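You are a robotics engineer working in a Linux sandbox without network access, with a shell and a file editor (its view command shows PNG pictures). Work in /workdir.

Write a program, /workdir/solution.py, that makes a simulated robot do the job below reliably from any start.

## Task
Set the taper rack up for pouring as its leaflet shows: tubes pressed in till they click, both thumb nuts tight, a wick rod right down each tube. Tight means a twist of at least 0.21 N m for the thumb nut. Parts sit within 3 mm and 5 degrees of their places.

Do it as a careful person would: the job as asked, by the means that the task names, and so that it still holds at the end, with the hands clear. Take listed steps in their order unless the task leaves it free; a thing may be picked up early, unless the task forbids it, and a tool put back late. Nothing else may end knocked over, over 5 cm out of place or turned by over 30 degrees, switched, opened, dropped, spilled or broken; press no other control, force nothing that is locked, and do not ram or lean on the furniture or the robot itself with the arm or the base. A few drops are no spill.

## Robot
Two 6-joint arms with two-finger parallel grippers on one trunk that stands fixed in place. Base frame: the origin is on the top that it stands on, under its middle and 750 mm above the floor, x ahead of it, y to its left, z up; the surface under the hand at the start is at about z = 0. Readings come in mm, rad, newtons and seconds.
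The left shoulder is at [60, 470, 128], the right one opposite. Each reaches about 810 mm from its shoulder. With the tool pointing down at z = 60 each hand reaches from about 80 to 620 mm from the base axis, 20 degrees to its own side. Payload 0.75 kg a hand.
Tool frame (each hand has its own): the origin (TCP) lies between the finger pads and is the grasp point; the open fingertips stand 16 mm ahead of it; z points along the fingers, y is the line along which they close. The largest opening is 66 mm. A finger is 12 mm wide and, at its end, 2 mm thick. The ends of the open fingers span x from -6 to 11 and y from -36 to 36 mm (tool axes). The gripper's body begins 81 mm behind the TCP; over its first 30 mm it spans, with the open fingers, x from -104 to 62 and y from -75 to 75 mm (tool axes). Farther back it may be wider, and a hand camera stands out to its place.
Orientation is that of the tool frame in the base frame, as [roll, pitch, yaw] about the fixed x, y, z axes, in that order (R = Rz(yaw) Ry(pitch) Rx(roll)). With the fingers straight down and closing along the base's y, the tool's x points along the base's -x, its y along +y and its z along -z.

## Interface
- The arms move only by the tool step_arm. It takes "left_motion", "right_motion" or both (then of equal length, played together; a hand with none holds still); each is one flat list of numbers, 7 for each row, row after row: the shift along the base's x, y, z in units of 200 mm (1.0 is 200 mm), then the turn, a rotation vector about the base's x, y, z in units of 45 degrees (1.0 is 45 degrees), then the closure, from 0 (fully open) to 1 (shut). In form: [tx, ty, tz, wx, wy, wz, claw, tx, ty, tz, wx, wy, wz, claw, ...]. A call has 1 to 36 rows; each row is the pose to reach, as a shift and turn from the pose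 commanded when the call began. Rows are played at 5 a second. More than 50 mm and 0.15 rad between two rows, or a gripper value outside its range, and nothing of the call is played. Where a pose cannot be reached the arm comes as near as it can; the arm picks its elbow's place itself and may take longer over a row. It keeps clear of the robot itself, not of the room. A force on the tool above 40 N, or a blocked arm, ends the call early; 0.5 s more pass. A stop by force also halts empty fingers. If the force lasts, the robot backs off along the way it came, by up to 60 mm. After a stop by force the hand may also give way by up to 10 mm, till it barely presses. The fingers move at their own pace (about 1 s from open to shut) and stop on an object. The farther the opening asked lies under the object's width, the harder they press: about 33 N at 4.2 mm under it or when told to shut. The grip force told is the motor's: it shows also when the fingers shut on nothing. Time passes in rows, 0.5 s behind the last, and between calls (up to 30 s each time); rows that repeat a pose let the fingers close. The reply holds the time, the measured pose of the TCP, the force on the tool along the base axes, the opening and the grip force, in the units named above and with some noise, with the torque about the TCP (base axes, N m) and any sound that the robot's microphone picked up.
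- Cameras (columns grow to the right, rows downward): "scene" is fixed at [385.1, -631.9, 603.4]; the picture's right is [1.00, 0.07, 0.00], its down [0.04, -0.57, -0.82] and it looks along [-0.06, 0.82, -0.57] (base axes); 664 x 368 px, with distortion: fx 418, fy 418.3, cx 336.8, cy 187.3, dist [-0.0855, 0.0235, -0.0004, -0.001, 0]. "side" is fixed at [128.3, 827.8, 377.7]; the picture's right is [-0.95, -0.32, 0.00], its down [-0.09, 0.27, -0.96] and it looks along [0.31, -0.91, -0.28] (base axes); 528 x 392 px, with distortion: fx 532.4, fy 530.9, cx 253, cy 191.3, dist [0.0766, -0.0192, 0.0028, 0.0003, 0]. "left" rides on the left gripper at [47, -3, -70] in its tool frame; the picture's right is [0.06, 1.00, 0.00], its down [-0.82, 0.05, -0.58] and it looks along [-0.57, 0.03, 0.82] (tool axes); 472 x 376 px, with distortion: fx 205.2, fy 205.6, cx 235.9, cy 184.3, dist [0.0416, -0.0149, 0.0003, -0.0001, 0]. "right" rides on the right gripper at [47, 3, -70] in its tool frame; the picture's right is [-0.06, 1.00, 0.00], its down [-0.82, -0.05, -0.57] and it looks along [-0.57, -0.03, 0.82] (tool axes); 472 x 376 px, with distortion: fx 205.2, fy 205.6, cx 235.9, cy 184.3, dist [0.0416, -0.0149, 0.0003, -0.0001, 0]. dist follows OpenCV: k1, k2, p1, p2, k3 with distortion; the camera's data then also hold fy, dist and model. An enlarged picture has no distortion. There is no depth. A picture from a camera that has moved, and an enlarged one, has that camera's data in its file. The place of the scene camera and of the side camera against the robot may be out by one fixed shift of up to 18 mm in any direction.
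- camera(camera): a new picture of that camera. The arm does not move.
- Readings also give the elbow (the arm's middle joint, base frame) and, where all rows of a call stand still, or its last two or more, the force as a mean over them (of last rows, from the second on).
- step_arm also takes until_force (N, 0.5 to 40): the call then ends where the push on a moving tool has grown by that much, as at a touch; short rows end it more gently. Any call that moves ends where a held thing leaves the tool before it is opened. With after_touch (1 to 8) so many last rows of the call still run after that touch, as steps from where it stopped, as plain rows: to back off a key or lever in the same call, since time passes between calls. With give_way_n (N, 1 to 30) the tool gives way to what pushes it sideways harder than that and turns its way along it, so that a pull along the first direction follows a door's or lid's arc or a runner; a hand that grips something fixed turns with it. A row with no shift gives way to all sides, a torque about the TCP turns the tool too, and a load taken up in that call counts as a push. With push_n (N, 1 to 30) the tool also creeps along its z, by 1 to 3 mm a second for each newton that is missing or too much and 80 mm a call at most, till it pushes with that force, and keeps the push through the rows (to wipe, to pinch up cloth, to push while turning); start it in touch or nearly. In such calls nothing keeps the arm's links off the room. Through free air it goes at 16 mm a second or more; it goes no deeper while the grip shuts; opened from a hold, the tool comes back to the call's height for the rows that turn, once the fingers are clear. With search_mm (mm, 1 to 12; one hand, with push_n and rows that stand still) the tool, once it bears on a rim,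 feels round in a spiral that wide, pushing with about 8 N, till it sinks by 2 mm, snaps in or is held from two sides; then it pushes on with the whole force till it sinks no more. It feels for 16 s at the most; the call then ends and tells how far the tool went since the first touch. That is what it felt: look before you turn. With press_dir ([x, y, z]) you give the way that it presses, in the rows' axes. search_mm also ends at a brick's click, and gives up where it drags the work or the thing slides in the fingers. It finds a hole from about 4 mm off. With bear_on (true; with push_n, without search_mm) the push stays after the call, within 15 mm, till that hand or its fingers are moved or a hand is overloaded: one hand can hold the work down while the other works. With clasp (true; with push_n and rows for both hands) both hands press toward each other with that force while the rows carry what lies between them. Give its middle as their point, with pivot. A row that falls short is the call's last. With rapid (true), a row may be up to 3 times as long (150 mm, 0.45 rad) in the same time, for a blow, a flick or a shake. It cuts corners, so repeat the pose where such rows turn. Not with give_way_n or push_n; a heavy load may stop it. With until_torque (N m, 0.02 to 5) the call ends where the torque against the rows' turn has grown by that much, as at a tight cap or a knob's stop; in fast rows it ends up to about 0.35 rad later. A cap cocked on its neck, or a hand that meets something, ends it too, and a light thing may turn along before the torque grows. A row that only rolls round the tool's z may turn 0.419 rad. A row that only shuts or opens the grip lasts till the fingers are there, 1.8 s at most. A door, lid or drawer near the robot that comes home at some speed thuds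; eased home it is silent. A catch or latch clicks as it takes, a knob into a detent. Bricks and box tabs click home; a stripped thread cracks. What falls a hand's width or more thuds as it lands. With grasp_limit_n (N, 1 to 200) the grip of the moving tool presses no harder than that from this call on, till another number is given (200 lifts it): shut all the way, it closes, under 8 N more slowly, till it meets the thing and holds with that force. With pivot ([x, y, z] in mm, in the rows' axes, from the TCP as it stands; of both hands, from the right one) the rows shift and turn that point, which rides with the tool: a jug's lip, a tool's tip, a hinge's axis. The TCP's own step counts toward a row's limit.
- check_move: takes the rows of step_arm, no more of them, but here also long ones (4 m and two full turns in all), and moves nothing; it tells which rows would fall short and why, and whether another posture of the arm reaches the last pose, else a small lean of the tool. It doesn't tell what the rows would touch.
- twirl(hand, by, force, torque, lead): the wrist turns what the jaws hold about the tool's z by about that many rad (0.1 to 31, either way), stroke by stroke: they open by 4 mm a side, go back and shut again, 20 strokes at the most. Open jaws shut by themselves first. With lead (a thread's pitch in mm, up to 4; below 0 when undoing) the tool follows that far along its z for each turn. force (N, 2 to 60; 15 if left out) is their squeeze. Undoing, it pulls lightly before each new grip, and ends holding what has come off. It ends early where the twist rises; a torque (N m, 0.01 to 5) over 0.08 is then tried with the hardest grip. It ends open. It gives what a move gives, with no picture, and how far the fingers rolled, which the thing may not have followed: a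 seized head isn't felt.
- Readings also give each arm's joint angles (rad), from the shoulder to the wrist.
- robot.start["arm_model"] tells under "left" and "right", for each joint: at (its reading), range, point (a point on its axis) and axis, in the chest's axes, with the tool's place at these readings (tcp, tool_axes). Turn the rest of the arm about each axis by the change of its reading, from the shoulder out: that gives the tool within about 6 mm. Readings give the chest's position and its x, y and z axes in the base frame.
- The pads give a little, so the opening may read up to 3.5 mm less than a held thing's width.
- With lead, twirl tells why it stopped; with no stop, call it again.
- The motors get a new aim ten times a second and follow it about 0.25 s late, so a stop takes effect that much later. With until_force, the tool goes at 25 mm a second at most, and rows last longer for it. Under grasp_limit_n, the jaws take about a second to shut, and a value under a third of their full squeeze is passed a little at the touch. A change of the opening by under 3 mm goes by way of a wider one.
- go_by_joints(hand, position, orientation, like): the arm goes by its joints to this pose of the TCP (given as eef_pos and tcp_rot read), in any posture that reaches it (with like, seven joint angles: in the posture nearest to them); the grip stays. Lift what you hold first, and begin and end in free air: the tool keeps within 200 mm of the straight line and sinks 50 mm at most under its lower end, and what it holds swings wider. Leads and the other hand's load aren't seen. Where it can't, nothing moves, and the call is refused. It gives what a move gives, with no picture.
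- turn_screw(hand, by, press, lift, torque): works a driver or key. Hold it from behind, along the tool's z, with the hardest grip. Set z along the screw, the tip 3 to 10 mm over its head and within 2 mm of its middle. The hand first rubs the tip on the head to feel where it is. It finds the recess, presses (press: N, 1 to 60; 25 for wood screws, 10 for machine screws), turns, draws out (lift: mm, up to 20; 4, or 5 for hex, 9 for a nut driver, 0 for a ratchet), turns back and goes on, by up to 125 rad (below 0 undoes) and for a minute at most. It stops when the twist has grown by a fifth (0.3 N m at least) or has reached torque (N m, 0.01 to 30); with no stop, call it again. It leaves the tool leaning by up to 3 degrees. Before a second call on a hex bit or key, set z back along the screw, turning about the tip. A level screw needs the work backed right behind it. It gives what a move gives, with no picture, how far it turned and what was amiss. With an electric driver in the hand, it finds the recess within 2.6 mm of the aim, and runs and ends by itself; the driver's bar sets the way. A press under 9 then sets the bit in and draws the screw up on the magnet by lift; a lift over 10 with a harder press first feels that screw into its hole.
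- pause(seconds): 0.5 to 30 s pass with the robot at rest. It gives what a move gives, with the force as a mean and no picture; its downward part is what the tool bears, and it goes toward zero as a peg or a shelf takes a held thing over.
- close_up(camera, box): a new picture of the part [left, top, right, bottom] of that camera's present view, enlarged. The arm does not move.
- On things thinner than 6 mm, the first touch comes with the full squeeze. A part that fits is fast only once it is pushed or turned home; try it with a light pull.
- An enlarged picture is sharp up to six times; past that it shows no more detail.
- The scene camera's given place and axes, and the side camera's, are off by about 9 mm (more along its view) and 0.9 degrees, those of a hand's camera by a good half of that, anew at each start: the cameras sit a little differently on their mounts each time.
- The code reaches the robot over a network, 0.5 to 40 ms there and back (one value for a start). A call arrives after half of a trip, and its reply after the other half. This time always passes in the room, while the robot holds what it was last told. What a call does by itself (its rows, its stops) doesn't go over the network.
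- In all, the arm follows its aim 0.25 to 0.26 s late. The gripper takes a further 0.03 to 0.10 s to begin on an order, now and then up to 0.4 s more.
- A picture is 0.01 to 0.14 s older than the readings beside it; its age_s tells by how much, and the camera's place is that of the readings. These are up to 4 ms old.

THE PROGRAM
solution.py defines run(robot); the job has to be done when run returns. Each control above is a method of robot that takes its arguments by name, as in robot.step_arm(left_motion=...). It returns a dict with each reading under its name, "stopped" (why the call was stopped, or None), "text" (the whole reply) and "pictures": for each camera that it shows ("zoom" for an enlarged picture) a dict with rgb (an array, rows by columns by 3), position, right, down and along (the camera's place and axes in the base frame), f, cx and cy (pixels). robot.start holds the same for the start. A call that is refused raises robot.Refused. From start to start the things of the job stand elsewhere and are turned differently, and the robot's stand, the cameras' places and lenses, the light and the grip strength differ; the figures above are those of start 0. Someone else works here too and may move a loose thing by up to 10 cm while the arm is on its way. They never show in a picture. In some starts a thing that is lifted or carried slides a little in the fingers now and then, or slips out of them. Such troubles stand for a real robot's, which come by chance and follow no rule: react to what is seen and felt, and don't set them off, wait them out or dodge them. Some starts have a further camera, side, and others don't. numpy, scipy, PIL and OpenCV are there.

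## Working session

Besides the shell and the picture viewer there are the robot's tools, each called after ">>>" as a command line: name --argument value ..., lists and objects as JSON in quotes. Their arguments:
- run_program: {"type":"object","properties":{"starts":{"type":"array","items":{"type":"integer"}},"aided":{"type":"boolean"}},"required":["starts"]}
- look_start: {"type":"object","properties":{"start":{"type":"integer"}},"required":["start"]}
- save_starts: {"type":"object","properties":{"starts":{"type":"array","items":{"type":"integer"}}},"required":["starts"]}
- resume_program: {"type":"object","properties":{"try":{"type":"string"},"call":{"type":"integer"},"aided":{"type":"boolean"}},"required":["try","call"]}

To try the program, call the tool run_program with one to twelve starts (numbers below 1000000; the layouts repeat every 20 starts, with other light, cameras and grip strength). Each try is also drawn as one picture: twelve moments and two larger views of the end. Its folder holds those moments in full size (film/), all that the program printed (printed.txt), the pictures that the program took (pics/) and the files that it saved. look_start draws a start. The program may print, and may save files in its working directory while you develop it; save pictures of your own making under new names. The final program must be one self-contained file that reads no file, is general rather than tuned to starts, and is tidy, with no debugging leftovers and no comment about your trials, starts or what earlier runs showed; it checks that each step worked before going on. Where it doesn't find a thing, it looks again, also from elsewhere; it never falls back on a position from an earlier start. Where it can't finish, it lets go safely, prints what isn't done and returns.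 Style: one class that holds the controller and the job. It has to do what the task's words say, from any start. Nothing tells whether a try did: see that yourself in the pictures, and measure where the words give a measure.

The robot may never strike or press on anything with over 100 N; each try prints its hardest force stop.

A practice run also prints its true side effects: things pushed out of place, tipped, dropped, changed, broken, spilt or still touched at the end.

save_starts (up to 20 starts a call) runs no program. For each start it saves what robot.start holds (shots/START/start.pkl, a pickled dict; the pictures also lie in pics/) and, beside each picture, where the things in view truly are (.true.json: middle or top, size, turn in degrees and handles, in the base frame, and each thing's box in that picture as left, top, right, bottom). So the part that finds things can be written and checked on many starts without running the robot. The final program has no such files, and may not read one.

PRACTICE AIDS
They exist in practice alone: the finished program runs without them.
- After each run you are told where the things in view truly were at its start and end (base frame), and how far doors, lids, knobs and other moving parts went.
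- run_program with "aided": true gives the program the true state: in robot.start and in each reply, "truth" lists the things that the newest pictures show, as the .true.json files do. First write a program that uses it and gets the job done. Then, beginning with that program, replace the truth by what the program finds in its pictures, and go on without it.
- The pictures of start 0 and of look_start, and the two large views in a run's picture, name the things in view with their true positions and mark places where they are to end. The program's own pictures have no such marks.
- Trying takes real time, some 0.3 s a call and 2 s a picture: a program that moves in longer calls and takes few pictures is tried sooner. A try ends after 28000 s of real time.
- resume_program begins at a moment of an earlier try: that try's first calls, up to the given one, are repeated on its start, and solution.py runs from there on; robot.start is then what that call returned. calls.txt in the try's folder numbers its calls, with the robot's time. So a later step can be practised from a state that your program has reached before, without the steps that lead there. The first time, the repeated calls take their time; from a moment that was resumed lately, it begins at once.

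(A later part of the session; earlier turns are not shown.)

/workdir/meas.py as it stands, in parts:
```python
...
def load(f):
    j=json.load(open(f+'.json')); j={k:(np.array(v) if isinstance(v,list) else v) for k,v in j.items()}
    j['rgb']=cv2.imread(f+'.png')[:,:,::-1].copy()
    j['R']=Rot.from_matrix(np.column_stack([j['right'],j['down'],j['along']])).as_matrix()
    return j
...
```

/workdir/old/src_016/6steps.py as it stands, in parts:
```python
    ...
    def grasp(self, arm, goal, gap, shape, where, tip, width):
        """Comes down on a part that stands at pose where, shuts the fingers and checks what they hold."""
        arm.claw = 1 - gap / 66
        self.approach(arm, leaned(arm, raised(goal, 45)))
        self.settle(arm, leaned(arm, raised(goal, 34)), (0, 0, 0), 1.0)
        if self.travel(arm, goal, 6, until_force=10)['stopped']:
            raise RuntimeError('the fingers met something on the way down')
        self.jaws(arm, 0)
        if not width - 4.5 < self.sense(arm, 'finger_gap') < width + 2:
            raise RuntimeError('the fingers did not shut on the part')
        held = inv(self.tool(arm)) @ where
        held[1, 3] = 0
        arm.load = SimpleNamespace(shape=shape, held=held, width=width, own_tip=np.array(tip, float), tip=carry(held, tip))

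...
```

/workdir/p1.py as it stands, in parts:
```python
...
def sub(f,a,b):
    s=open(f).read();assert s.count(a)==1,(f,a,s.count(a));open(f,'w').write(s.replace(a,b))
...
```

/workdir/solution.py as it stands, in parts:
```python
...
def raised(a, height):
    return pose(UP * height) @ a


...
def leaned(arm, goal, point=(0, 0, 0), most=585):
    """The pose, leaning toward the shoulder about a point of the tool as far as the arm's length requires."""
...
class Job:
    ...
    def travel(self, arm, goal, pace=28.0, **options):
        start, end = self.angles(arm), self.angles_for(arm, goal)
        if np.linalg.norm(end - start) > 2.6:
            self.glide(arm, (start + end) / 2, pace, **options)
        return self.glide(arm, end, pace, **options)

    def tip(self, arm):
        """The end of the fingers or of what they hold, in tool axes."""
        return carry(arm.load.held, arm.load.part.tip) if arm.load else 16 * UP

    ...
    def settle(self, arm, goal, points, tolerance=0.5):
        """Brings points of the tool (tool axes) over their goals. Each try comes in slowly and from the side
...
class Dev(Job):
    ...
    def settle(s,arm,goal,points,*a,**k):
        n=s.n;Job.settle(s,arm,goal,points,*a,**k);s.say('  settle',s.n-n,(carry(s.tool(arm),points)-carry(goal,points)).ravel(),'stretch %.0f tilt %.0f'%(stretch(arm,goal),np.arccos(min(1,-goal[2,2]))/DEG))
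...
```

```bash
cd /workdir; cat build.sh; grep -n "def resume_nut" -A75 src/7more.py
```

```text
#!/bin/bash
# usage: build.sh [experiment.py]
cd /workdir
if [ -n "$1" ]; then cat src/[1-7]*.py src/8dev.py "$@" > solution.py; else cat src/[1-7]*.py src/9run.py > solution.py; fi
python3 -m py_compile solution.py && wc -l solution.py
378:    def resume_nut(self, arm, x, aside=0.0):
379-        """Brings the open fingers round a nut that is on its stud, that far along the tool's x from the wrist's
380-        axis; returns the height of its underside."""
381-        axes = self.face_stud(arm, x)[0]
382-        where = self.check_seat(arm, NUT, x, PLATE_TOP + 3, spread((2, 2, 0.01), (1, 1, 5)))
383-        if where is None:
384-            self.nuts_on.remove(x)
385-            self.lost['nut'] = self.on_rack(x, 0)[:3, 3]
386-            raise RuntimeError('the nut is no longer on its stud')
387-        bottom = max(PLATE_TOP, carry(inv(self.rack.pose), where[:3, 3])[2])
388-        self.true_up(x, where @ pose(10 * UP))
389-        goal, arm.claw = pose(self.on_rack(x, bottom + 20.5)[:3, 3] - aside * axes[:, 0], axes), 1 - 46 / 66
390-        self.travel(arm, leaned(arm, raised(goal, 25), self.tip(arm), 600), 10)
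391-        self.travel(arm, goal, 6, until_force=10)
392-        self.settle(arm, goal, self.tip(arm), 0.6)
393-        return bottom
394-
395-    def wrist_room(self, arm, way):
396-        """How far the last joint can still turn clockwise (way 1) or back (way -1), with that sign."""
397-        return 2.8 * way - np.sign(arm.axes[ROLL] @ arm.tool[:3, 2]) * self.angles(arm)[ROLL]
398-
399-    def check_nut_grip(self, arm):
400-        if not 23.5 < self.sense(arm, 'finger_gap') < 31:
401-            raise RuntimeError('the nut is not between the fingers')
402-
403-    def stroke(self, arm, angle, pace, force, twist):
404-        """Grips a nut with that force and turns it on; tells whether that twist has stopped the turn."""
405-        self.jaws(arm, 0, grasp_limit_n=force)
406-        self.check_nut_grip(arm)
407-        stopped = self.roll(arm, angle, pace, until_torque=twist)['stopped']
408-        self.check_nut_grip(arm)
409-        self.jaws(arm, 42)
410-        return bool(stopped)
411-
412-    def run_down(self, arm, x, bottom):
413-        """Spins a nut down with a light grip, stroke by stroke, till it meets the trough."""
414-        while True:
415-            angle = self.wrist_room(arm, 1)
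416-            stopped = self.stroke(arm, angle, 0.41, 10, 0.1 if bottom < PLATE_TOP + 2 else 0.3)
417-            bottom -= angle * PITCH / (2 * np.pi)
418-            if stopped or bottom < PLATE_TOP - 1.5:
419-                return self.lift(arm, 45)
420-            self.roll(arm, self.wrist_room(arm, -1), 0.41)
421-            above = self.over_stud(arm, x, max(bottom - 0.5, PLATE_TOP) + 4.5)
422-            self.step(arm, [np.r_[np.zeros(5), -np.clip(above, -1.0, 2.2)]])
423-
424-    def tighten(self, arm, x):
425-        """Short strokes with the full grip and the nut in the middle of the pads, till it has borne a twist over the
426-        one asked for. A weak grip slips before the first marks are reached, but takes the nut a little further."""
427-        for mark in TWIST_MARKS:
428-            if self.resume_nut(arm, x, PAD_MIDDLE) > PLATE_TOP + 2.5:
429-                raise RuntimeError('the nut is not yet down on the trough')
430-            self.relax(arm)
431-            tight = self.stroke(arm, self.rng.uniform(0.68, 0.83), 0.28, 200, mark)
432-            self.lift(arm, 45)
433-            if tight:
434-                return
435-        raise RuntimeError('the nut does not get tight')
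436-
437-    def set_nut(self):
438-        free = set(self.nuts_on if len(self.nuts_on) > len(self.nuts_tight) else POSTS) - set(self.nuts_tight)
439-        x = min(free, key=lambda x: reach(self.left, carry(self.where(self.rack), (x, 0, 0))))
440-        arm = self.nearest_arm(carry(self.where(self.rack), (x, 0, 0)))
441-        if self.carrier() and not arm.load:
442-            self.lay_down(self.carrier(), arm)
443-        if x not in self.nuts_on and not arm.load:
444-            self.fetch_nut(arm)
445-        self.run_down(arm, x, self.resume_nut(arm, x) if x in self.nuts_on else self.start_nut(arm, x))
446-        self.tighten(arm, x)
447-        where = self.check_seat(arm, NUT, x, PLATE_TOP, spread((1, 1, 0.01), (1, 1, 5)))
448-        if where is None or carry(inv(self.rack.pose), where[:3, 3])[2] > PLATE_TOP + 2.5:
449-            raise RuntimeError('the nut does not sit on the trough')
450-        self.nuts_tight.append(x)
451-        self.add_to_rack(NUT, x, PLATE_TOP)
452-
453-    # Wick rods
```

```bash
cd /workdir; grep -n "def settle" -A50 src/5job.py; grep -n "def travel" -A40 src/5job.py; grep -n "def glide" -A45 src/5job.py; cat p1.py | head -40
```

```text
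186:    def settle(self, arm, goal, points, tolerance=0.5):
187-        """Brings points of the tool (tool axes) over their goals. Each try comes in slowly and from the side
188-        that the joints turn from on the way down, so that their friction acts alike every time."""
189-        down = np.where(self.angles_for(arm, raised(goal, -10)) > self.angles_for(arm, goal), 1, -1)
190-        down[SHOULDER] = 1
191-        for gain in (1, 1, 0.8, 0.6) + 8 * (0.45,):
192-            here, jacobian = forward(arm, self.angles(arm))
193-            band = dead_band(jacobian)
194-            angles = self.angles(arm) + gain * (self.angles_for(arm, goal) - self.angles(arm)) + (down - arm.way) * band
195-            twists = [apart(here, forward(arm, angles - down * (2 * band + 0.016) * share)[0])
196-                      for share in (1, 1, 0.7, 0.45, 0.25, 0.1, 0, 0)]
197-            stopped, arm.way = self.step(arm, twists)['stopped'], down
198-            if stopped or self.sense(arm, 'ft_force')[2] > 8:
199-                self.step(arm, [-twists[-1] * (not stopped)])
200-                raise RuntimeError('the hand met something in its way')
201-            miss = np.atleast_2d(carry(self.tool(arm), points) - carry(goal, points))
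202-            if np.linalg.norm(miss[:, :2], axis=1).max() < tolerance and np.abs(miss[:, 2]).max() < 1 + 2 * tolerance:
203-                return
204-            tolerance *= 1.12
205-        raise RuntimeError('the hand does not come to rest where it should')
206-
207-    def relax(self, arm):
208-        """Takes the command back to the middle of the dead bands, so that the arm does not creep while the hand works."""
209-        jacobian = forward(arm, self.angles(arm))[1]
210-        self.step(arm, [-jacobian @ (arm.way * dead_band(jacobian))])
211-        arm.way = np.zeros(6)
212-
213-    def sink(self, arm, depth, force, pace=1.5):
214-        """Straight down, till the push has grown by force; tells whether it has."""
215-        depths = np.linspace(0, depth, min(35, int(depth / pace) + 1) + 1)[1:]
216-        return bool(self.step(arm, [np.r_[np.zeros(5), -z] for z in depths], until_force=force)['stopped'])
217-
218-    def descend(self, arm, path, force):
219-        """Follows tool poses downward; tells whether it got through. The joints' friction can stop a move
220-        too, so only a stop without headway counts."""
221-        for _ in range(6):
222-            here = self.tool(arm)
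223-            ahead = [apart(here, there) for there in path if there[2, 3] < here[2, 3] - 2][:12]
224-            if not ahead:
225-                return True
226-            if self.step(arm, ahead, until_force=force)['stopped'] and here[2, 3] - self.tool(arm)[2, 3] < 6:
227-                break
228-        return self.tool(arm)[2, 3] < path[-1][2, 3] + 6
229-
230-    def take_aim(self, arm):
231-        """Commands a pose just above the one that is read, so that the commanded axes are known exactly."""
232-        place, angles = self.sense(arm, 'eef_pos') + 8 * UP, self.sense(arm, 'tcp_rot')
233-        self.call('go_by_joints', hand=arm.hand, position=place.tolist(), orientation=angles.tolist(),
234-                  like=self.sense(arm, 'joint angles').tolist())
235-        arm.aim, arm.way = Rotation.from_euler('xyz', angles).as_matrix(), np.zeros(6)
236-
135:    def travel(self, arm, goal, pace=28.0, **options):
136-        start, end = self.angles(arm), self.angles_for(arm, goal)
137-        if np.linalg.norm(end - start) > 2.6:
138-            self.glide(arm, (start + end) / 2, pace, **options)
139-        return self.glide(arm, end, pace, **options)
140-
141-    def tip(self, arm):
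142-        """The end of the fingers or of what they hold, in tool axes."""
143-        return carry(arm.load.held, arm.load.part.tip) if arm.load else 16 * UP
144-
145-    def aloft(self, arm, goal):
146-        """The pose over this one at which the hand and its load pass above everything, however they turn."""
147-        tip = self.tip(arm)
148-        return leaned(arm, raised(goal, max(0, SAFE_HEIGHT + np.linalg.norm(tip) - goal[2, 3])), tip)
149-
150-    def bend_elbow(self, arm):
151-        """Bends an elbow that is straight or beyond; plain moves would drive it against its stop."""
152-        angles = self.angles(arm)
153-        if angles[ELBOW] < 0.28:
154-            bends = np.outer(np.linspace(0, 0.7 - angles[ELBOW], 9)[1:], (0, -0.44, 1, 0, 0, 0))
155-            self.step(arm, [apart(forward(arm, angles)[0], forward(arm, angles + bend)[0]) for bend in bends])
156-
157-    def rise(self, arm):
158-        if self.tool(arm)[2, 3] - np.linalg.norm(self.tip(arm)) < SAFE_HEIGHT - 15:
159-            self.travel(arm, self.aloft(arm, self.tool(arm)))
160-
161-    def other(self, arm):
162-        return self.right if arm is self.left else self.left
163-
164-    def park(self, arm):
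165-        if not arm.parked:
166-            self.rise(arm)
167-            side = np.sign(arm.shoulder[1])
168-            self.travel(arm, pose((290, 400 * side, 280), tool_axes(-20 * DEG * side)))
169-            arm.parked = True
170-
171-    def fly(self, arm, goal, **options):
172-        """Up, across and down to a pose, with the other arm out of the way."""
173-        self.park(self.other(arm))
174-        self.rise(arm)
175-        via = self.aloft(arm, goal)
112:    def glide(self, arm, end, pace, **options):
113-        """A straight, eased move of the TCP to these joint angles, led by the joints' dead bands."""
114-        start = self.angles(arm)
115-        first, jacobian = forward(arm, start)
116-        before, lead = first, arm.way * dead_band(jacobian)
117-        whole = apart(first, forward(arm, end)[0])
118-        count = int(min(30, 1 + max(np.linalg.norm(whole[3:]) / pace, np.linalg.norm(whole[:3]) / 0.085)))
119-        way, twists = arm.way, []
120-        for part in np.r_[np.arange(1, count + 1) / count, 1]:
121-            part = part * part * (3 - 2 * part)
122-            there, jacobian = forward(arm, start + part * (end - start))
123-            there[:3, 3] = first[:3, 3] + part * whole[3:]
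124-            way = np.clip(way + np.linalg.lstsq(jacobian, apart(before, there), rcond=None)[0] / 0.002, -1, 1)
125-            twists.append(apart(first, there) + jacobian @ (way * dead_band(jacobian) - lead))
126-            before = there
127-        arm.way, arm.parked = way, False
128-        reply = self.step(arm, twists, **options)
129-        if 'left the tool' in (reply['stopped'] or '') and not arm.load:
130-            return self.glide(arm, end, pace, **options)
131-        if not (options and reply['stopped']) and np.linalg.norm(apart(self.read(arm), there)[3:]) > 30:
132-            raise RuntimeError('the arm does not get where it should')
133-        return reply
134-
135-    def travel(self, arm, goal, pace=28.0, **options):
136-        start, end = self.angles(arm), self.angles_for(arm, goal)
137-        if np.linalg.norm(end - start) > 2.6:
138-            self.glide(arm, (start + end) / 2, pace, **options)
139-        return self.glide(arm, end, pace, **options)
140-
141-    def tip(self, arm):
142-        """The end of the fingers or of what they hold, in tool axes."""
143-        return carry(arm.load.held, arm.load.part.tip) if arm.load else 16 * UP
144-
145-    def aloft(self, arm, goal):
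146-        """The pose over this one at which the hand and its load pass above everything, however they turn."""
147-        tip = self.tip(arm)
148-        return leaned(arm, raised(goal, max(0, SAFE_HEIGHT + np.linalg.norm(tip) - goal[2, 3])), tip)
149-
150-    def bend_elbow(self, arm):
151-        """Bends an elbow that is straight or beyond; plain moves would drive it against its stop."""
152-        angles = self.angles(arm)
153-        if angles[ELBOW] < 0.28:
154-            bends = np.outer(np.linspace(0, 0.7 - angles[ELBOW], 9)[1:], (0, -0.44, 1, 0, 0, 0))
155-            self.step(arm, [apart(forward(arm, angles)[0], forward(arm, angles + bend)[0]) for bend in bends])
156-
157-    def rise(self, arm):
import re
def sub(f,a,b):
    s=open(f).read();assert s.count(a)==1,(f,a,s.count(a));open(f,'w').write(s.replace(a,b))
def between(f,a,b,new):
    s=open(f).read();i=s.index(a);j=s.index(b,i) if b else len(s);open(f,'w').write(s[:i]+new+s[j:])
```

```bash
cd /workdir; ls | head -80; ls -d */ ; d=$(ls -d */*045*180* 2>/dev/null | head -1); echo $d; ls $d | head; grep -n "met something" $d/printed.txt | head -3
```

```text
E_rack.pkl
E_rods.pkl
E_trough.pkl
E_tubes.pkl
__pycache__
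base0.py
build.sh
ck.py
ck_data.py
dev.py
e1.py
f2.py
fing.pkl
geo.py
heldrods.pkl
ims.pkl
k2.py
kin.py
last.py
lay.py
lib.py
m3.py
meas.py
mont.py
ns.py
ns2.py
old
p1.py
p10.py
p11.py
p12.py
p13.py
p14.py
p15.py
p16.py
p17.py
p18.py
p19.py
p2.py
p20.py
p21.py
p22.py
p23.py
p24.py
p25.py
p26.py
p27.py
p28.py
p29.py
p3.py
p30.py
p31.py
p32.py
p33.py
p34.py
p35.py
p36.py
p37.py
p38.py
p4.py
p5.py
p6.py
p7.py
p8.py
p9.py
pics
rd.sh
reach.py
reg.py
replay.py
runs
shots
show.py
solution.py
src
start0
summ.py
t1.py
t10.py
t11.py
__pycache__/
old/
pics/
runs/
shots/
src/
start0/
runs/045_start180
calls.txt
film
film.png
fits.pkl
log.pkl
out.txt
pics
pics.pkl
printed.txt
solution.py
1:ok | wall 1228 clock 1168 | latched | 4 | drops {('nut', 2): (2, 0.62)} | twist [0.24] None | forced drop nut [250.  19. 180.] | Trying again: the nut has left the fingers. | Trying again: the hand met something in its way. | Trying again: the hand met something in its way. | Trying again: the hand met something in its way. | Trying again: the hand met something in its way. | Trying again: the hand met something in its way. | Trying again: the hand met something in its way. | Trying again: the hand met something in its way. | Trying again: the hand met something in its way. | Trying again: the hand met something in its way. | Trying again: the hand met something in its way. | Trying again: the hand met something in its way. | Trying again: the hand met something in its way. | Trying again: the hand met something in its way. | Giving up: the hand met something in its way. | Not done: 1 nuts to tighten, 4 rods to put in.
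```

```bash
cd /workdir; grep -n "until_force" src/[5-7]*.py; cat src/8dev.py; cat src/9run.py; cat src/7zrun.py
```

```text
src/5job.py:216:        return bool(self.step(arm, [np.r_[np.zeros(5), -z] for z in depths], until_force=force)['stopped'])
src/5job.py:226:            if self.step(arm, ahead, until_force=force)['stopped'] and here[2, 3] - self.tool(arm)[2, 3] < 6:
src/6steps.py:58:        stopped, miss = self.travel(arm, goal, 6, until_force=10)['stopped'], apart(goal, self.tool(arm))[3:]
src/6steps.py:112:        self.fly(arm, leaned(arm, raised(goal, height + 5), self.tip(arm)), until_force=8)
src/6steps.py:189:            if self.step(arm, np.linspace(0 * left, left, 16)[1:], until_force=25)['stopped']:
src/7more.py:77:            self.travel(arm, start, 4, until_force=12)
src/7more.py:151:        self.fly(arm, over if view is None else view, until_force=10)
src/7more.py:156:            self.travel(arm, leaned(arm, self.upright(arm, goal, raised(seat, 20)), self.tip(arm)), 10, until_force=10)
src/7more.py:391:        self.travel(arm, goal, 6, until_force=10)


import pickle,time,traceback
np.set_printoptions(precision=2,suppress=True,linewidth=200)
U6=np.r_[[1/DEG]*3,1,1,1]
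class Dev(Job):
    def __init__(s,robot,ck=None):
        s.log=[];s.pics=[];s.t0=time.time();s.n=0;s.fits=[];s.quiet=0;s.cnt={}
        if ck: s.__dict__.update(pickle.loads(ck));s.robot=robot;print('resumed',s.n,robot.start.get('clock'),s.reading['clock'])
        else: Job.__init__(s,robot)
        s.log.append(dict(name='start',kw={},r={k:v for k,v in robot.start.items() if k!='pictures'},n=s.n))
    def say(s,*a):print(f'#{s.n} t{s.reading["clock"]:.0f}',*a)
    def check(s,name):
        s.say('CHECKPOINT',name)
        pickle.dump({k:v for k,v in s.__dict__.items() if k not in('robot','log','pics','fits','t0')},open(f'ck_{name}.pkl','wb'))
    def call(s,name,**kw):
        if time.time()-s.t0>s.wall:raise TimeoutError
        s.n+=1;r=Job.call(s,name,**kw)
        s.log.append(dict(name=name,kw=kw,r={k:v for k,v in r.items() if k!='pictures'},n=s.n))
        for c,p in r.get('pictures',{}).items():
            s.pics.append(dict(p,hand=kw.get('camera'),n=s.n,tag=getattr(s,'tag',None),r={k:v for k,v in s.reading.items() if k not in('pictures','text')}))
        s.truths(r)
        if r.get('stopped') or r.get('heard'):s.say('  ',name,'STOP',str(r.get('stopped')).split('; the commanded')[0].replace('the force on the tool changed by as much as was asked','until_force'),'HEARD',r.get('heard'))
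        return r
    def shoot(s,arm,points=None):
        sh=Job.shoot(s,arm,points);sh['n']=s.n;s.pics[-1].update(mount=arm.mount,camera=s.camera(sh));return sh
    def fit(s,shape,expected,cov,shots,blockers=(),slides=()):
        f=Job.fit(s,shape,expected,cov,shots,blockers,slides);s.share=f[1];s.moved=twist_of(inv(expected)@f[0])*U6
        s.fits.append(dict(shape=shape,expected=expected,cov=cov,ns=[x['n'] for x in shots],blockers=blockers,seen=f[0],share=f[1],who=traceback.extract_stack()[-2].name));return f
    def locate(s,thing,shots,*a,**k):
        ok=Job.locate(s,thing,shots,*a,**k);s.say('locate',shots[0]['arm'].hand,thing.name,ok,'%.2f'%s.share,s.state[thing.index]*[1,1,1/DEG],'moved',s.moved);return ok
    def spot(s,*a,**k):
        r=Job.spot(s,*a,**k);s.say('  spot %.2f'%s.share,s.moved);return r
    def check_load(s,arm,*a,**k):
        r=Job.check_load(s,arm,*a,**k);s.say('  load %.2f'%s.share,s.moved,'tip',s.tip(arm),'lean %.1f'%(lean_of(arm.load.held)/DEG));return r
    def check_lean(s,arm):
        a=lean_of(arm.load.held);Job.check_lean(s,arm);W=s.tool(arm)@arm.load.held
        s.say('  lean %.1f -> %.1f'%(a/DEG,lean_of(arm.load.held)/DEG),'centre',carry(W,arm.load.part.middle),'tilt %.1f'%(np.arccos(W[2,2])/DEG))
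    def descend(s,arm,path,f):
        r=Job.descend(s,arm,path,f);s.say('  descend',r,apart(path[-1],s.tool(arm))*U6);return r
    def settle(s,arm,goal,points,*a,**k):
        n=s.n;Job.settle(s,arm,goal,points,*a,**k);s.say('  settle',s.n-n,(carry(s.tool(arm),points)-carry(goal,points)).ravel(),'stretch %.0f tilt %.0f'%(stretch(arm,goal),np.arccos(min(1,-goal[2,2]))/DEG))
    def lift(s,arm,h,*a,**k):
        T=s.tool(arm);Job.lift(s,arm,h,*a,**k);s.say('  lift',h,apart(T,s.tool(arm))*U6,'gap',s.sense(arm,'finger_gap'),'grip',s.sense(arm,'gripper_force'),'F',s.sense(arm,'ft_force'))
    def grasp(s,arm,goal,*a,**k):
        Job.grasp(s,arm,goal,*a,**k);nm=arm.load.part.name;s.cnt[nm]=s.cnt.get(nm,0)+1;s.pending=list(s.drops.get((nm,s.cnt[nm]),()));s.say('  grasp miss',apart(goal,s.tool(arm))*U6,'held',arm.load.held[:3,3])
    def sink(s,arm,*a,**k):
        T=s.tool(arm);r=Job.sink(s,arm,*a,**k);s.say('  sink',a,apart(T,s.tool(arm))[3:],'F',s.sense(arm,'ft_force'),'latched',s.latched);return r
    def true_up(s,x,seen):
        s.stud=x;s.say('  true_up',carry(inv(s.on_rack(x,STUD_TOP)),seen[:3,3]));Job.true_up(s,x,seen)
    def check_nut_grip(s,arm):
        s.say('  over stud',carry(inv(s.on_rack(getattr(s,'stud',115),PLATE_TOP))@s.tool(arm),s.tip(arm)),'gap',s.sense(arm,'finger_gap'),'grip',s.sense(arm,'gripper_force'));Job.check_nut_grip(s,arm)
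    def check_seat(s,arm,part,x,z,cov):
        r=Job.check_seat(s,arm,part,x,z,cov);print('seat',part.name,x,None if r is None else carry(inv(s.on_rack(x,z)),r[:3,3]).round(1));return r
    def scan(s,part,point,*a):
        t=time.time();r=Job.scan(s,part,point,*a);s.say('  scan',part.name,point,a,'%.1fs'%(time.time()-t),*['%.2f %s %s;'%(c,carry(w,part.middle).round(),w[:3,2]) for c,w in r[0][:4]]);return r
    def confirm(s,part,point):
        r=Job.confirm(s,part,point);s.say('  confirm',None if r is None else (carry(r,part.middle),r[:3,2]));return r
    def plan_grip(s,arm,part,where,ch):
        t=time.time();r=Job.plan_grip(s,arm,part,where,ch);s.say('  plan_grip',arm.hand,len(ch),'%.1f'%r[0],None if r[1] is None else ('lean %.0f tilt %.0f'%(lean_of(inv(r[1])@where)/DEG,np.arccos(min(1,-r[1][2,2]))/DEG),(inv(where)@r[1])[:3,3]),'%.1fs'%(time.time()-t));return r
    def set_down(s,arm,goal,*a):
        s.say('  set_down',arm.hand,goal[:3,3],goal[:3,2]);r=Job.set_down(s,arm,goal,*a);s.say('  down at',r[:3,3],r[:3,2]);return r
    drops={};pending=None;wall=1500
    def weigh(s,arm):
        a=s.sense(arm,'ft_force')[2];r=Job.weigh(s,arm);print('w %.1f'%r);return r
    def glide(s,arm,end,pace,**k):
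        if arm.load and s.pending:
            s.pending[0]-=1
            if s.pending[0]<0:
                f=s.pending[1];s.pending=None;a=s.angles(arm);Job.glide(s,arm,a+f*(end-a),pace,**k)
                print('forced drop',arm.load.part.name,s.tool(arm)[:3,3].round());s.jaws(arm,arm.load.part.width+20);s.call('pause',seconds=.5);s.jaws(arm,0)
        return Job.glide(s,arm,end,pace,**k)
    def roll(s,arm,angle,*a,**k):
        r=Job.roll(s,arm,angle,*a,**k)
        if angle>0:s.tell(arm,'stroke %.1f roll %.0f %s'%(angle,np.degrees(s.angles(arm)[5]),[t['yaw'] for t in s.reading.get('truth',[]) if t['name']=='rack base' or t['name']=='thumb nut' and np.linalg.norm(t['centre']-s.read(arm)[:3,3])<40]))
        return r
    def tighten(s,arm,x):
        n=len(s.log);r=Job.tighten(s,arm,x);m=[l['kw']['until_torque'] for l in s.log[n:] if 'until_torque' in l['kw']];print('twist',m[-1:],r);return r
    def persist(s,step,*a,**k):
        def wrapped():
            if hasattr(step,'__name__') and (step.__name__!='press_tubes' or s.latched<len(s.tubes_in)):s.say('=====',step.__name__)
            return step()
        return Job.persist(s,wrapped,*a,**k)
    def truths(s,r):
        for t in r.get('truth',[]):
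            k=(t['name'],tuple(t['centre']),t['tilt'])
            if k not in s.__dict__.setdefault('seen_truth',set()):
                s.seen_truth.add(k)
                if s.n>40:print('      TRUE',t['name'],t['centre'],t['yaw'],t['tilt'],t['foot_top_z'])
    def tell(s,a,tag):
        s.say('  ',tag,'F',s.sense(a,'ft_force'),'M',s.sense(a,'moment'),'gap',s.sense(a,'finger_gap'))
    def true(s,*names):
        for t in s.call('camera',camera='scene').get('truth',[]):
            if t['name'] in names:print('   TRUE',t['name'],t['centre'],t['yaw'],t['tilt'],t['foot_top_z'])
    def save(s):
        for p in s.pics:p['rgb']=cv2.imencode('.png',p['rgb'])[1]
        pickle.dump(s.log,open('log.pkl','wb'));pickle.dump(s.pics,open('pics.pkl','wb'));pickle.dump(s.fits,open('fits.pkl','wb'))
CK=None
def run(robot):
    import io,contextlib
    s=Dev(robot,CK);out=io.StringIO();res='ok'
    with contextlib.redirect_stdout(out):
        try: res=experiment(s) or res
        except Exception as e: print(traceback.format_exc());res=repr(e)
    open('out.txt','w').write(out.getvalue());s.save();print(res,'wall %.0f clock %.0f'%(time.time()-s.t0,s.reading['clock']),'latched',s.latched,*[l for l in out.getvalue().split('\n') if l[:1].isalpha() and not l.startswith('seat')],sep=' | ')


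def run(robot):
    Job(robot).run()

    # The job

    def recover(self):
        """Frees fingers that hold nothing of their own accord, and takes the hands up and away from the mast."""
        for arm in self.arms:
            if not arm.load and arm.claw == 1 and self.sense(arm, 'finger_gap') > 3:
                self.jaws(arm, self.sense(arm, 'finger_gap') + 12, grasp_limit_n=200)
            self.rise(arm)
            if np.linalg.norm(self.tool(arm)[:2, 3]) < 200:
                self.travel(arm, leaned(arm, pose((90, 0, 0)) @ self.tool(arm)))

    def persist(self, step, tries=15):
        for count in range(1, tries + 1):
            try:
                if count > 1:
                    self.recover()
                return step()
            except (RuntimeError, np.linalg.LinAlgError) as mishap:
                if count == tries:
                    raise RuntimeError(str(mishap)) from mishap
                print(f'Trying again: {mishap}.')

    def attempt(self, step, tries):
        """Like persist, for a step that can be made up for later."""
        try:
            self.persist(step, tries)
        except RuntimeError as mishap:
            print(f'Left for later: {mishap}.')

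    def finish(self):
        if self.carrier():
            self.put_back(self.carrier())
        for arm in self.arms:
            self.park(arm)

    def run(self):
        try:
            self.persist(self.survey, 3)
            for step, count in ((self.set_tube, 4), (self.set_trough, 1), (self.set_nut, 2), (self.set_rod, 4)):
                for _ in range(count):
                    self.persist(step)
                    self.attempt(self.press_tubes, 2)
            self.persist(self.press_tubes, 4)
        except RuntimeError as mishap:
            print(f'Giving up: {mishap}.')
        try:
            self.recover()
            self.persist(self.finish, 3)
        except RuntimeError as mishap:
            print(f'The hands are not parked: {mishap}.')
        missing = {'tubes to click in': len(HOLES) - min(self.latched, len(self.tubes_in)),
                   'trough to put on': 1 - self.trough_on, 'nuts to tighten': len(POSTS) - len(self.nuts_tight),
                   'rods to put in': len(HOLES) - len(self.rods_in)}
        left = ', '.join(f'{count} {what}' for what, count in missing.items() if count)
        print(f'Not done: {left}.' if left else 'The rack is set up.')
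```

```bash
cd /workdir; sed -n 45,75p src/6steps.py; grep -n "met something" -B9 runs/045_start180/out.txt | sed -n 1,45p; python3 - <<'E'
import pickle,numpy as np
np.set_printoptions(precision=1,suppress=True,linewidth=200)
L=pickle.load(open('runs/045_start180/log.pkl','rb'))
idx=[i for i,l in enumerate(L) if l['kw'].get('until_force')==10 and l['r'].get('stopped')]
for i in idx[-14:-11]+idx[-2:]:
    for l in L[i-1:i+4]:
        h='left' if 'left_motion' in l['kw'] else 'right'
        print(l['n'],l['name'],h,l['kw'].get('until_force'),np.array(l['r'][h+'_eef_pos']),np.array(l['r'][h+'_ft_force']),str(l['r'].get('stopped'))[:40])
    print()
E
```

```text
    def grasp(self, arm, goal, gap, part, where, thing=None, doubt=spread(0.6, 1.8)):
        """Comes down on a part that is at pose where, shuts the fingers and checks what they hold."""
        grip, low = inv(where) @ goal, carry(goal, 16 * UP)[2] < 12
        hold = grip[:3, 3] if thing else UP * grip[2, 3]
        arm.claw = 1 - gap / 66
        self.approach(arm, leaned(arm, raised(goal, 45)))
        shots, cov = [self.shoot(arm), self.shoot(arm, carry(where, surface(part.shape[1])))], about(hold, doubt)
        seen, share = self.spot(part.shape, where, [cov, cov + SLID] if part is TROUGH else [cov], shots, thing)
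        if share < 0.45 or np.linalg.norm(carry(seen, hold) - carry(where, hold)) > 5 * np.sqrt(doubt[3, 3]):
            raise RuntimeError(f'the {part.name} is no longer where it was seen')
        goal = pose(carry(seen, grip[:3, 3]), turn(UP * apart(where, seen)[2]) @ goal[:3, :3])
        self.settle(arm, leaned(arm, raised(goal, 34)), (0, 0, 0), 1.0)
        stopped, miss = self.travel(arm, goal, 6, until_force=10)['stopped'], apart(goal, self.tool(arm))[3:]
        if stopped and miss[2] > 4:
            raise RuntimeError('the fingers met something on the way down')
        if np.linalg.norm(miss[:2]) > 2.5 and not stopped and not low:
            self.settle(arm, goal, (0, 0, 0), 1.3)
        self.jaws(arm, 0, grasp_limit_n=200)
        if not part.width - 5.5 < self.sense(arm, 'finger_gap') < part.width + 2:
            raise RuntimeError(f'the fingers did not shut on the {part.name}')
        held = inv(self.tool(arm)) @ seen
        held[1, 3] -= carry(held, hold)[1]
        arm.load = SimpleNamespace(part=part, held=held, source=self.tool(arm) @ held, tries=0)

    def lift(self, arm, height):
        self.travel(arm, leaned(arm, raised(self.tool(arm), height), self.tip(arm), 595), 7)

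    def carrier(self):
        return next((arm for arm in self.arms if arm.load), None)

286-#448 t732    step_arm STOP stopped in row 14 (right hand): the torque grew by the amount asked HEARD None
287-#448 t732    stroke 5.6 roll 105 [] F [-0.4  2.1  0. ] M [ 0.05 -0.02 -0.07] gap 25.4
288-#448 t732   over stud [4.04 6.41 5.95] gap 25.4 grip 6.3
289-#450 t736   lift 45 [ 0.82 -0.74  0.06 -0.52 -1.04 51.65] gap 42.5 grip 0.0 F [-4.5 -6.  -3.5]
290-#454 t739 locate right rack True 0.75 [400.32  88.35  72.11] moved [ 0.21  0.15 -0.04 -0.27  0.88  0.32]
291-#456 t739   spot 0.74 [-0.33  1.18  0.   -0.45 -0.34 -2.43]
292-seat nut -115 [-0.5 -0.3 -2.4]
293-#456 t739   true_up [-0.25 -0.28 -1.44]
294-#458 t743    step_arm STOP stopped in row 2 (right hand): until_force HEARD None
295:Trying again: the hand met something in its way.
296-#461 t747 ===== set_nut
297-#465 t749 locate right rack True 0.74 [400.54  88.5   72.15] moved [ 0.23  0.16  0.06 -0.52  0.74  0.16]
298-#467 t749   spot 0.73 [-0.31  1.42  0.   -0.54 -0.34 -1.96]
299-seat nut -115 [-0.5 -0.3 -2. ]
300-#467 t749   true_up [-0.29 -0.28 -0.97]
301-#469 t753    step_arm STOP stopped in row 2 (right hand): until_force HEARD None
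302:Trying again: the hand met something in its way.
303-#472 t757 ===== set_nut
304-#476 t759 locate right rack True 0.73 [400.89  88.41  72.12] moved [ 0.12  0.17 -0.04 -0.67  0.07 -0.05]
305-#478 t759   spot 0.73 [-0.73  1.12  0.   -0.4  -0.43 -2.14]
306-seat nut -115 [-0.4 -0.4 -2.1]
307-#478 t759   true_up [-0.21 -0.31 -1.14]
308-#480 t763    step_arm STOP stopped in row 2 (right hand): until_force HEARD None
309:Trying again: the hand met something in its way.
310-#483 t767 ===== set_nut
311-#487 t769 locate right rack True 0.73 [401.01  88.49  72.13] moved [ 0.13  0.1   0.01 -0.29  0.4  -0.04]
312-#489 t769   spot 0.74 [-0.57  0.81  0.   -0.41 -0.39 -2.19]
313-seat nut -115 [-0.4 -0.4 -2.2]
314-#489 t769   true_up [-0.27 -0.29 -1.19]
315-#491 t773    step_arm STOP stopped in row 2 (right hand): until_force HEARD None
316:Trying again: the hand met something in its way.
--
324-#509 t797    step_arm STOP stopped in row 2 (right hand): the torque grew by the amount asked HEARD None
325-#509 t797    stroke 1.5 roll 80 [] F [-3.5 -1.8  0.3] M [ 0.11  0.02 -0.07] gap 26.2
326-#509 t797   over stud [1.2  6.04 3.53] gap 26.2 grip 9.7
327-#511 t800   lift 45 [ 0.47 -0.25  0.08  0.38  1.04 53.78] gap 42.3 grip 0.0 F [-4.6 -6.  -3.2]
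328-#515 t802 locate right rack True 0.74 [400.98  88.7   72.06] moved [0.12 0.05 0.03 0.02 0.74 0.16]
329-#517 t802   spot 0.74 [-0.33  1.11  0.   -0.47 -0.34 -2.42]
330-seat nut -115 [-0.5 -0.3 -2.4]
331-#517 t802   true_up [-0.27 -0.28 -1.42]
332-#519 t807    step_arm STOP stopped in row 3 (right hand): until_force HEARD None
333:Trying again: the hand met something in its way.
--
351-#553 t850   over stud [ 0.39 -1.97  4.62] gap 26.6 grip 20.6
352-#554 t852    stroke 0.7 roll 114 [] F [ 2.3  5.  -2.5] M [ 0.   -0.04  0.07] gap 25.6
518 step_arm right None [371.4 -20.2 142.4] [-4.4 -5.7 -1.7] None
519 step_arm right 10 [371.3 -18.9 139.6] [-3.  -5.9 -1.3] stopped in row 3 (right hand): the force
520 step_arm right None [369.2 -16.6 120.7] [-2.9 -2.1 12.8] None
521 step_arm right None [370.2 -18.8 139.2] [-3.8 -6.4 -0.4] None
522 step_arm right None [371.9 -16.6 185.5] [ 2.1  0.6 -0.7] None

546 step_arm right None [371.2 -19.8 142.2] [-4.  -6.5 -2.4] None
547 step_arm right 10 [371.5 -18.9 133.6] [3.3 6.3 1.4] stopped in row 3 (right hand): the force
548 step_arm right None [370.7 -20.3 120.5] [0.5 0.8 7.5] None
549 step_arm right None [370.7 -19.9 120.8] [-1.5 -4.1 -0.1] None
550 step_arm right None [369.9 -18.9 126.3] [1.5 1.8 2. ] None

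563 step_arm right None [371.4 -18.7 141.9] [-5.3 -5.9 -2.6] None
564 step_arm right 10 [370.8 -19.3 139.2] [-4.7 -6.3 -1.4] stopped in row 2 (right hand): the force
565 step_arm right None [374.2 -20.1 120.7] [-4.2 -6.8 10.2] None
566 step_arm right None [372.  -20.7 135.2] [-2.6 -4.4 -1.5] None
567 step_arm right None [371.7 -20.9 184.2] [4.  5.4 0.7] None

802 step_arm right None [368.8 -19.  143.1] [-4.  -6.3 -2.2] None
803 step_arm right 10 [368.5 -18.4 133.7] [4.3 6.  2. ] stopped in row 3 (right hand): the force
804 step_arm right None [367.5 -19.8 120.5] [-1.3 -3.3  4.1] None
805 step_arm right None [367.5 -19.3 121.7] [-3.2 -5.5 -2. ] None
806 step_arm right None [367.8 -17.7 128. ] [ 0.1 -0.2  1.4] None

818 step_arm right None [371.6 -20.4 142.7] [-5.  -5.7 -2.6] None
819 step_arm right 10 [370.9 -19.9 141.4] [-4.  -5.4 -2.5] stopped in row 2 (right hand): the force
820 step_arm right None [368.7 -16.  120.9] [ 0.2  1.8 15.2] None
821 step_arm right None [370.2 -19.3 138. ] [-3.3 -4.1 -1.2] None
822 step_arm right None [370.7 -19.  182.3] [0.9 2.6 0.1] None
```

```bash
cd /workdir; cat > p39.py <<'E'
from p1 import *
sub('src/7more.py',"""        self.travel(arm, goal, 6, until_force=10)
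        self.settle(arm, goal, self.tip(arm), 0.6)
""","""        if self.travel(arm, goal, 6, until_force=10)['stopped']:
            self.settle(arm, leaned(arm, raised(goal, 10), self.tip(arm), 600), self.tip(arm), 1.5)
        self.settle(arm, goal, self.tip(arm), 0.6)
""")
E
python3 p39.py && cp -r src old/src39 && ./build.sh && tail -5 solution.py && grep -c "truth\|pickle\|open(" solution.py
```

```text
2109 solution.py
        print(f'Not done: {left}.' if left else 'The rack is set up.')


def run(robot):
    Job(robot).run()
0
```

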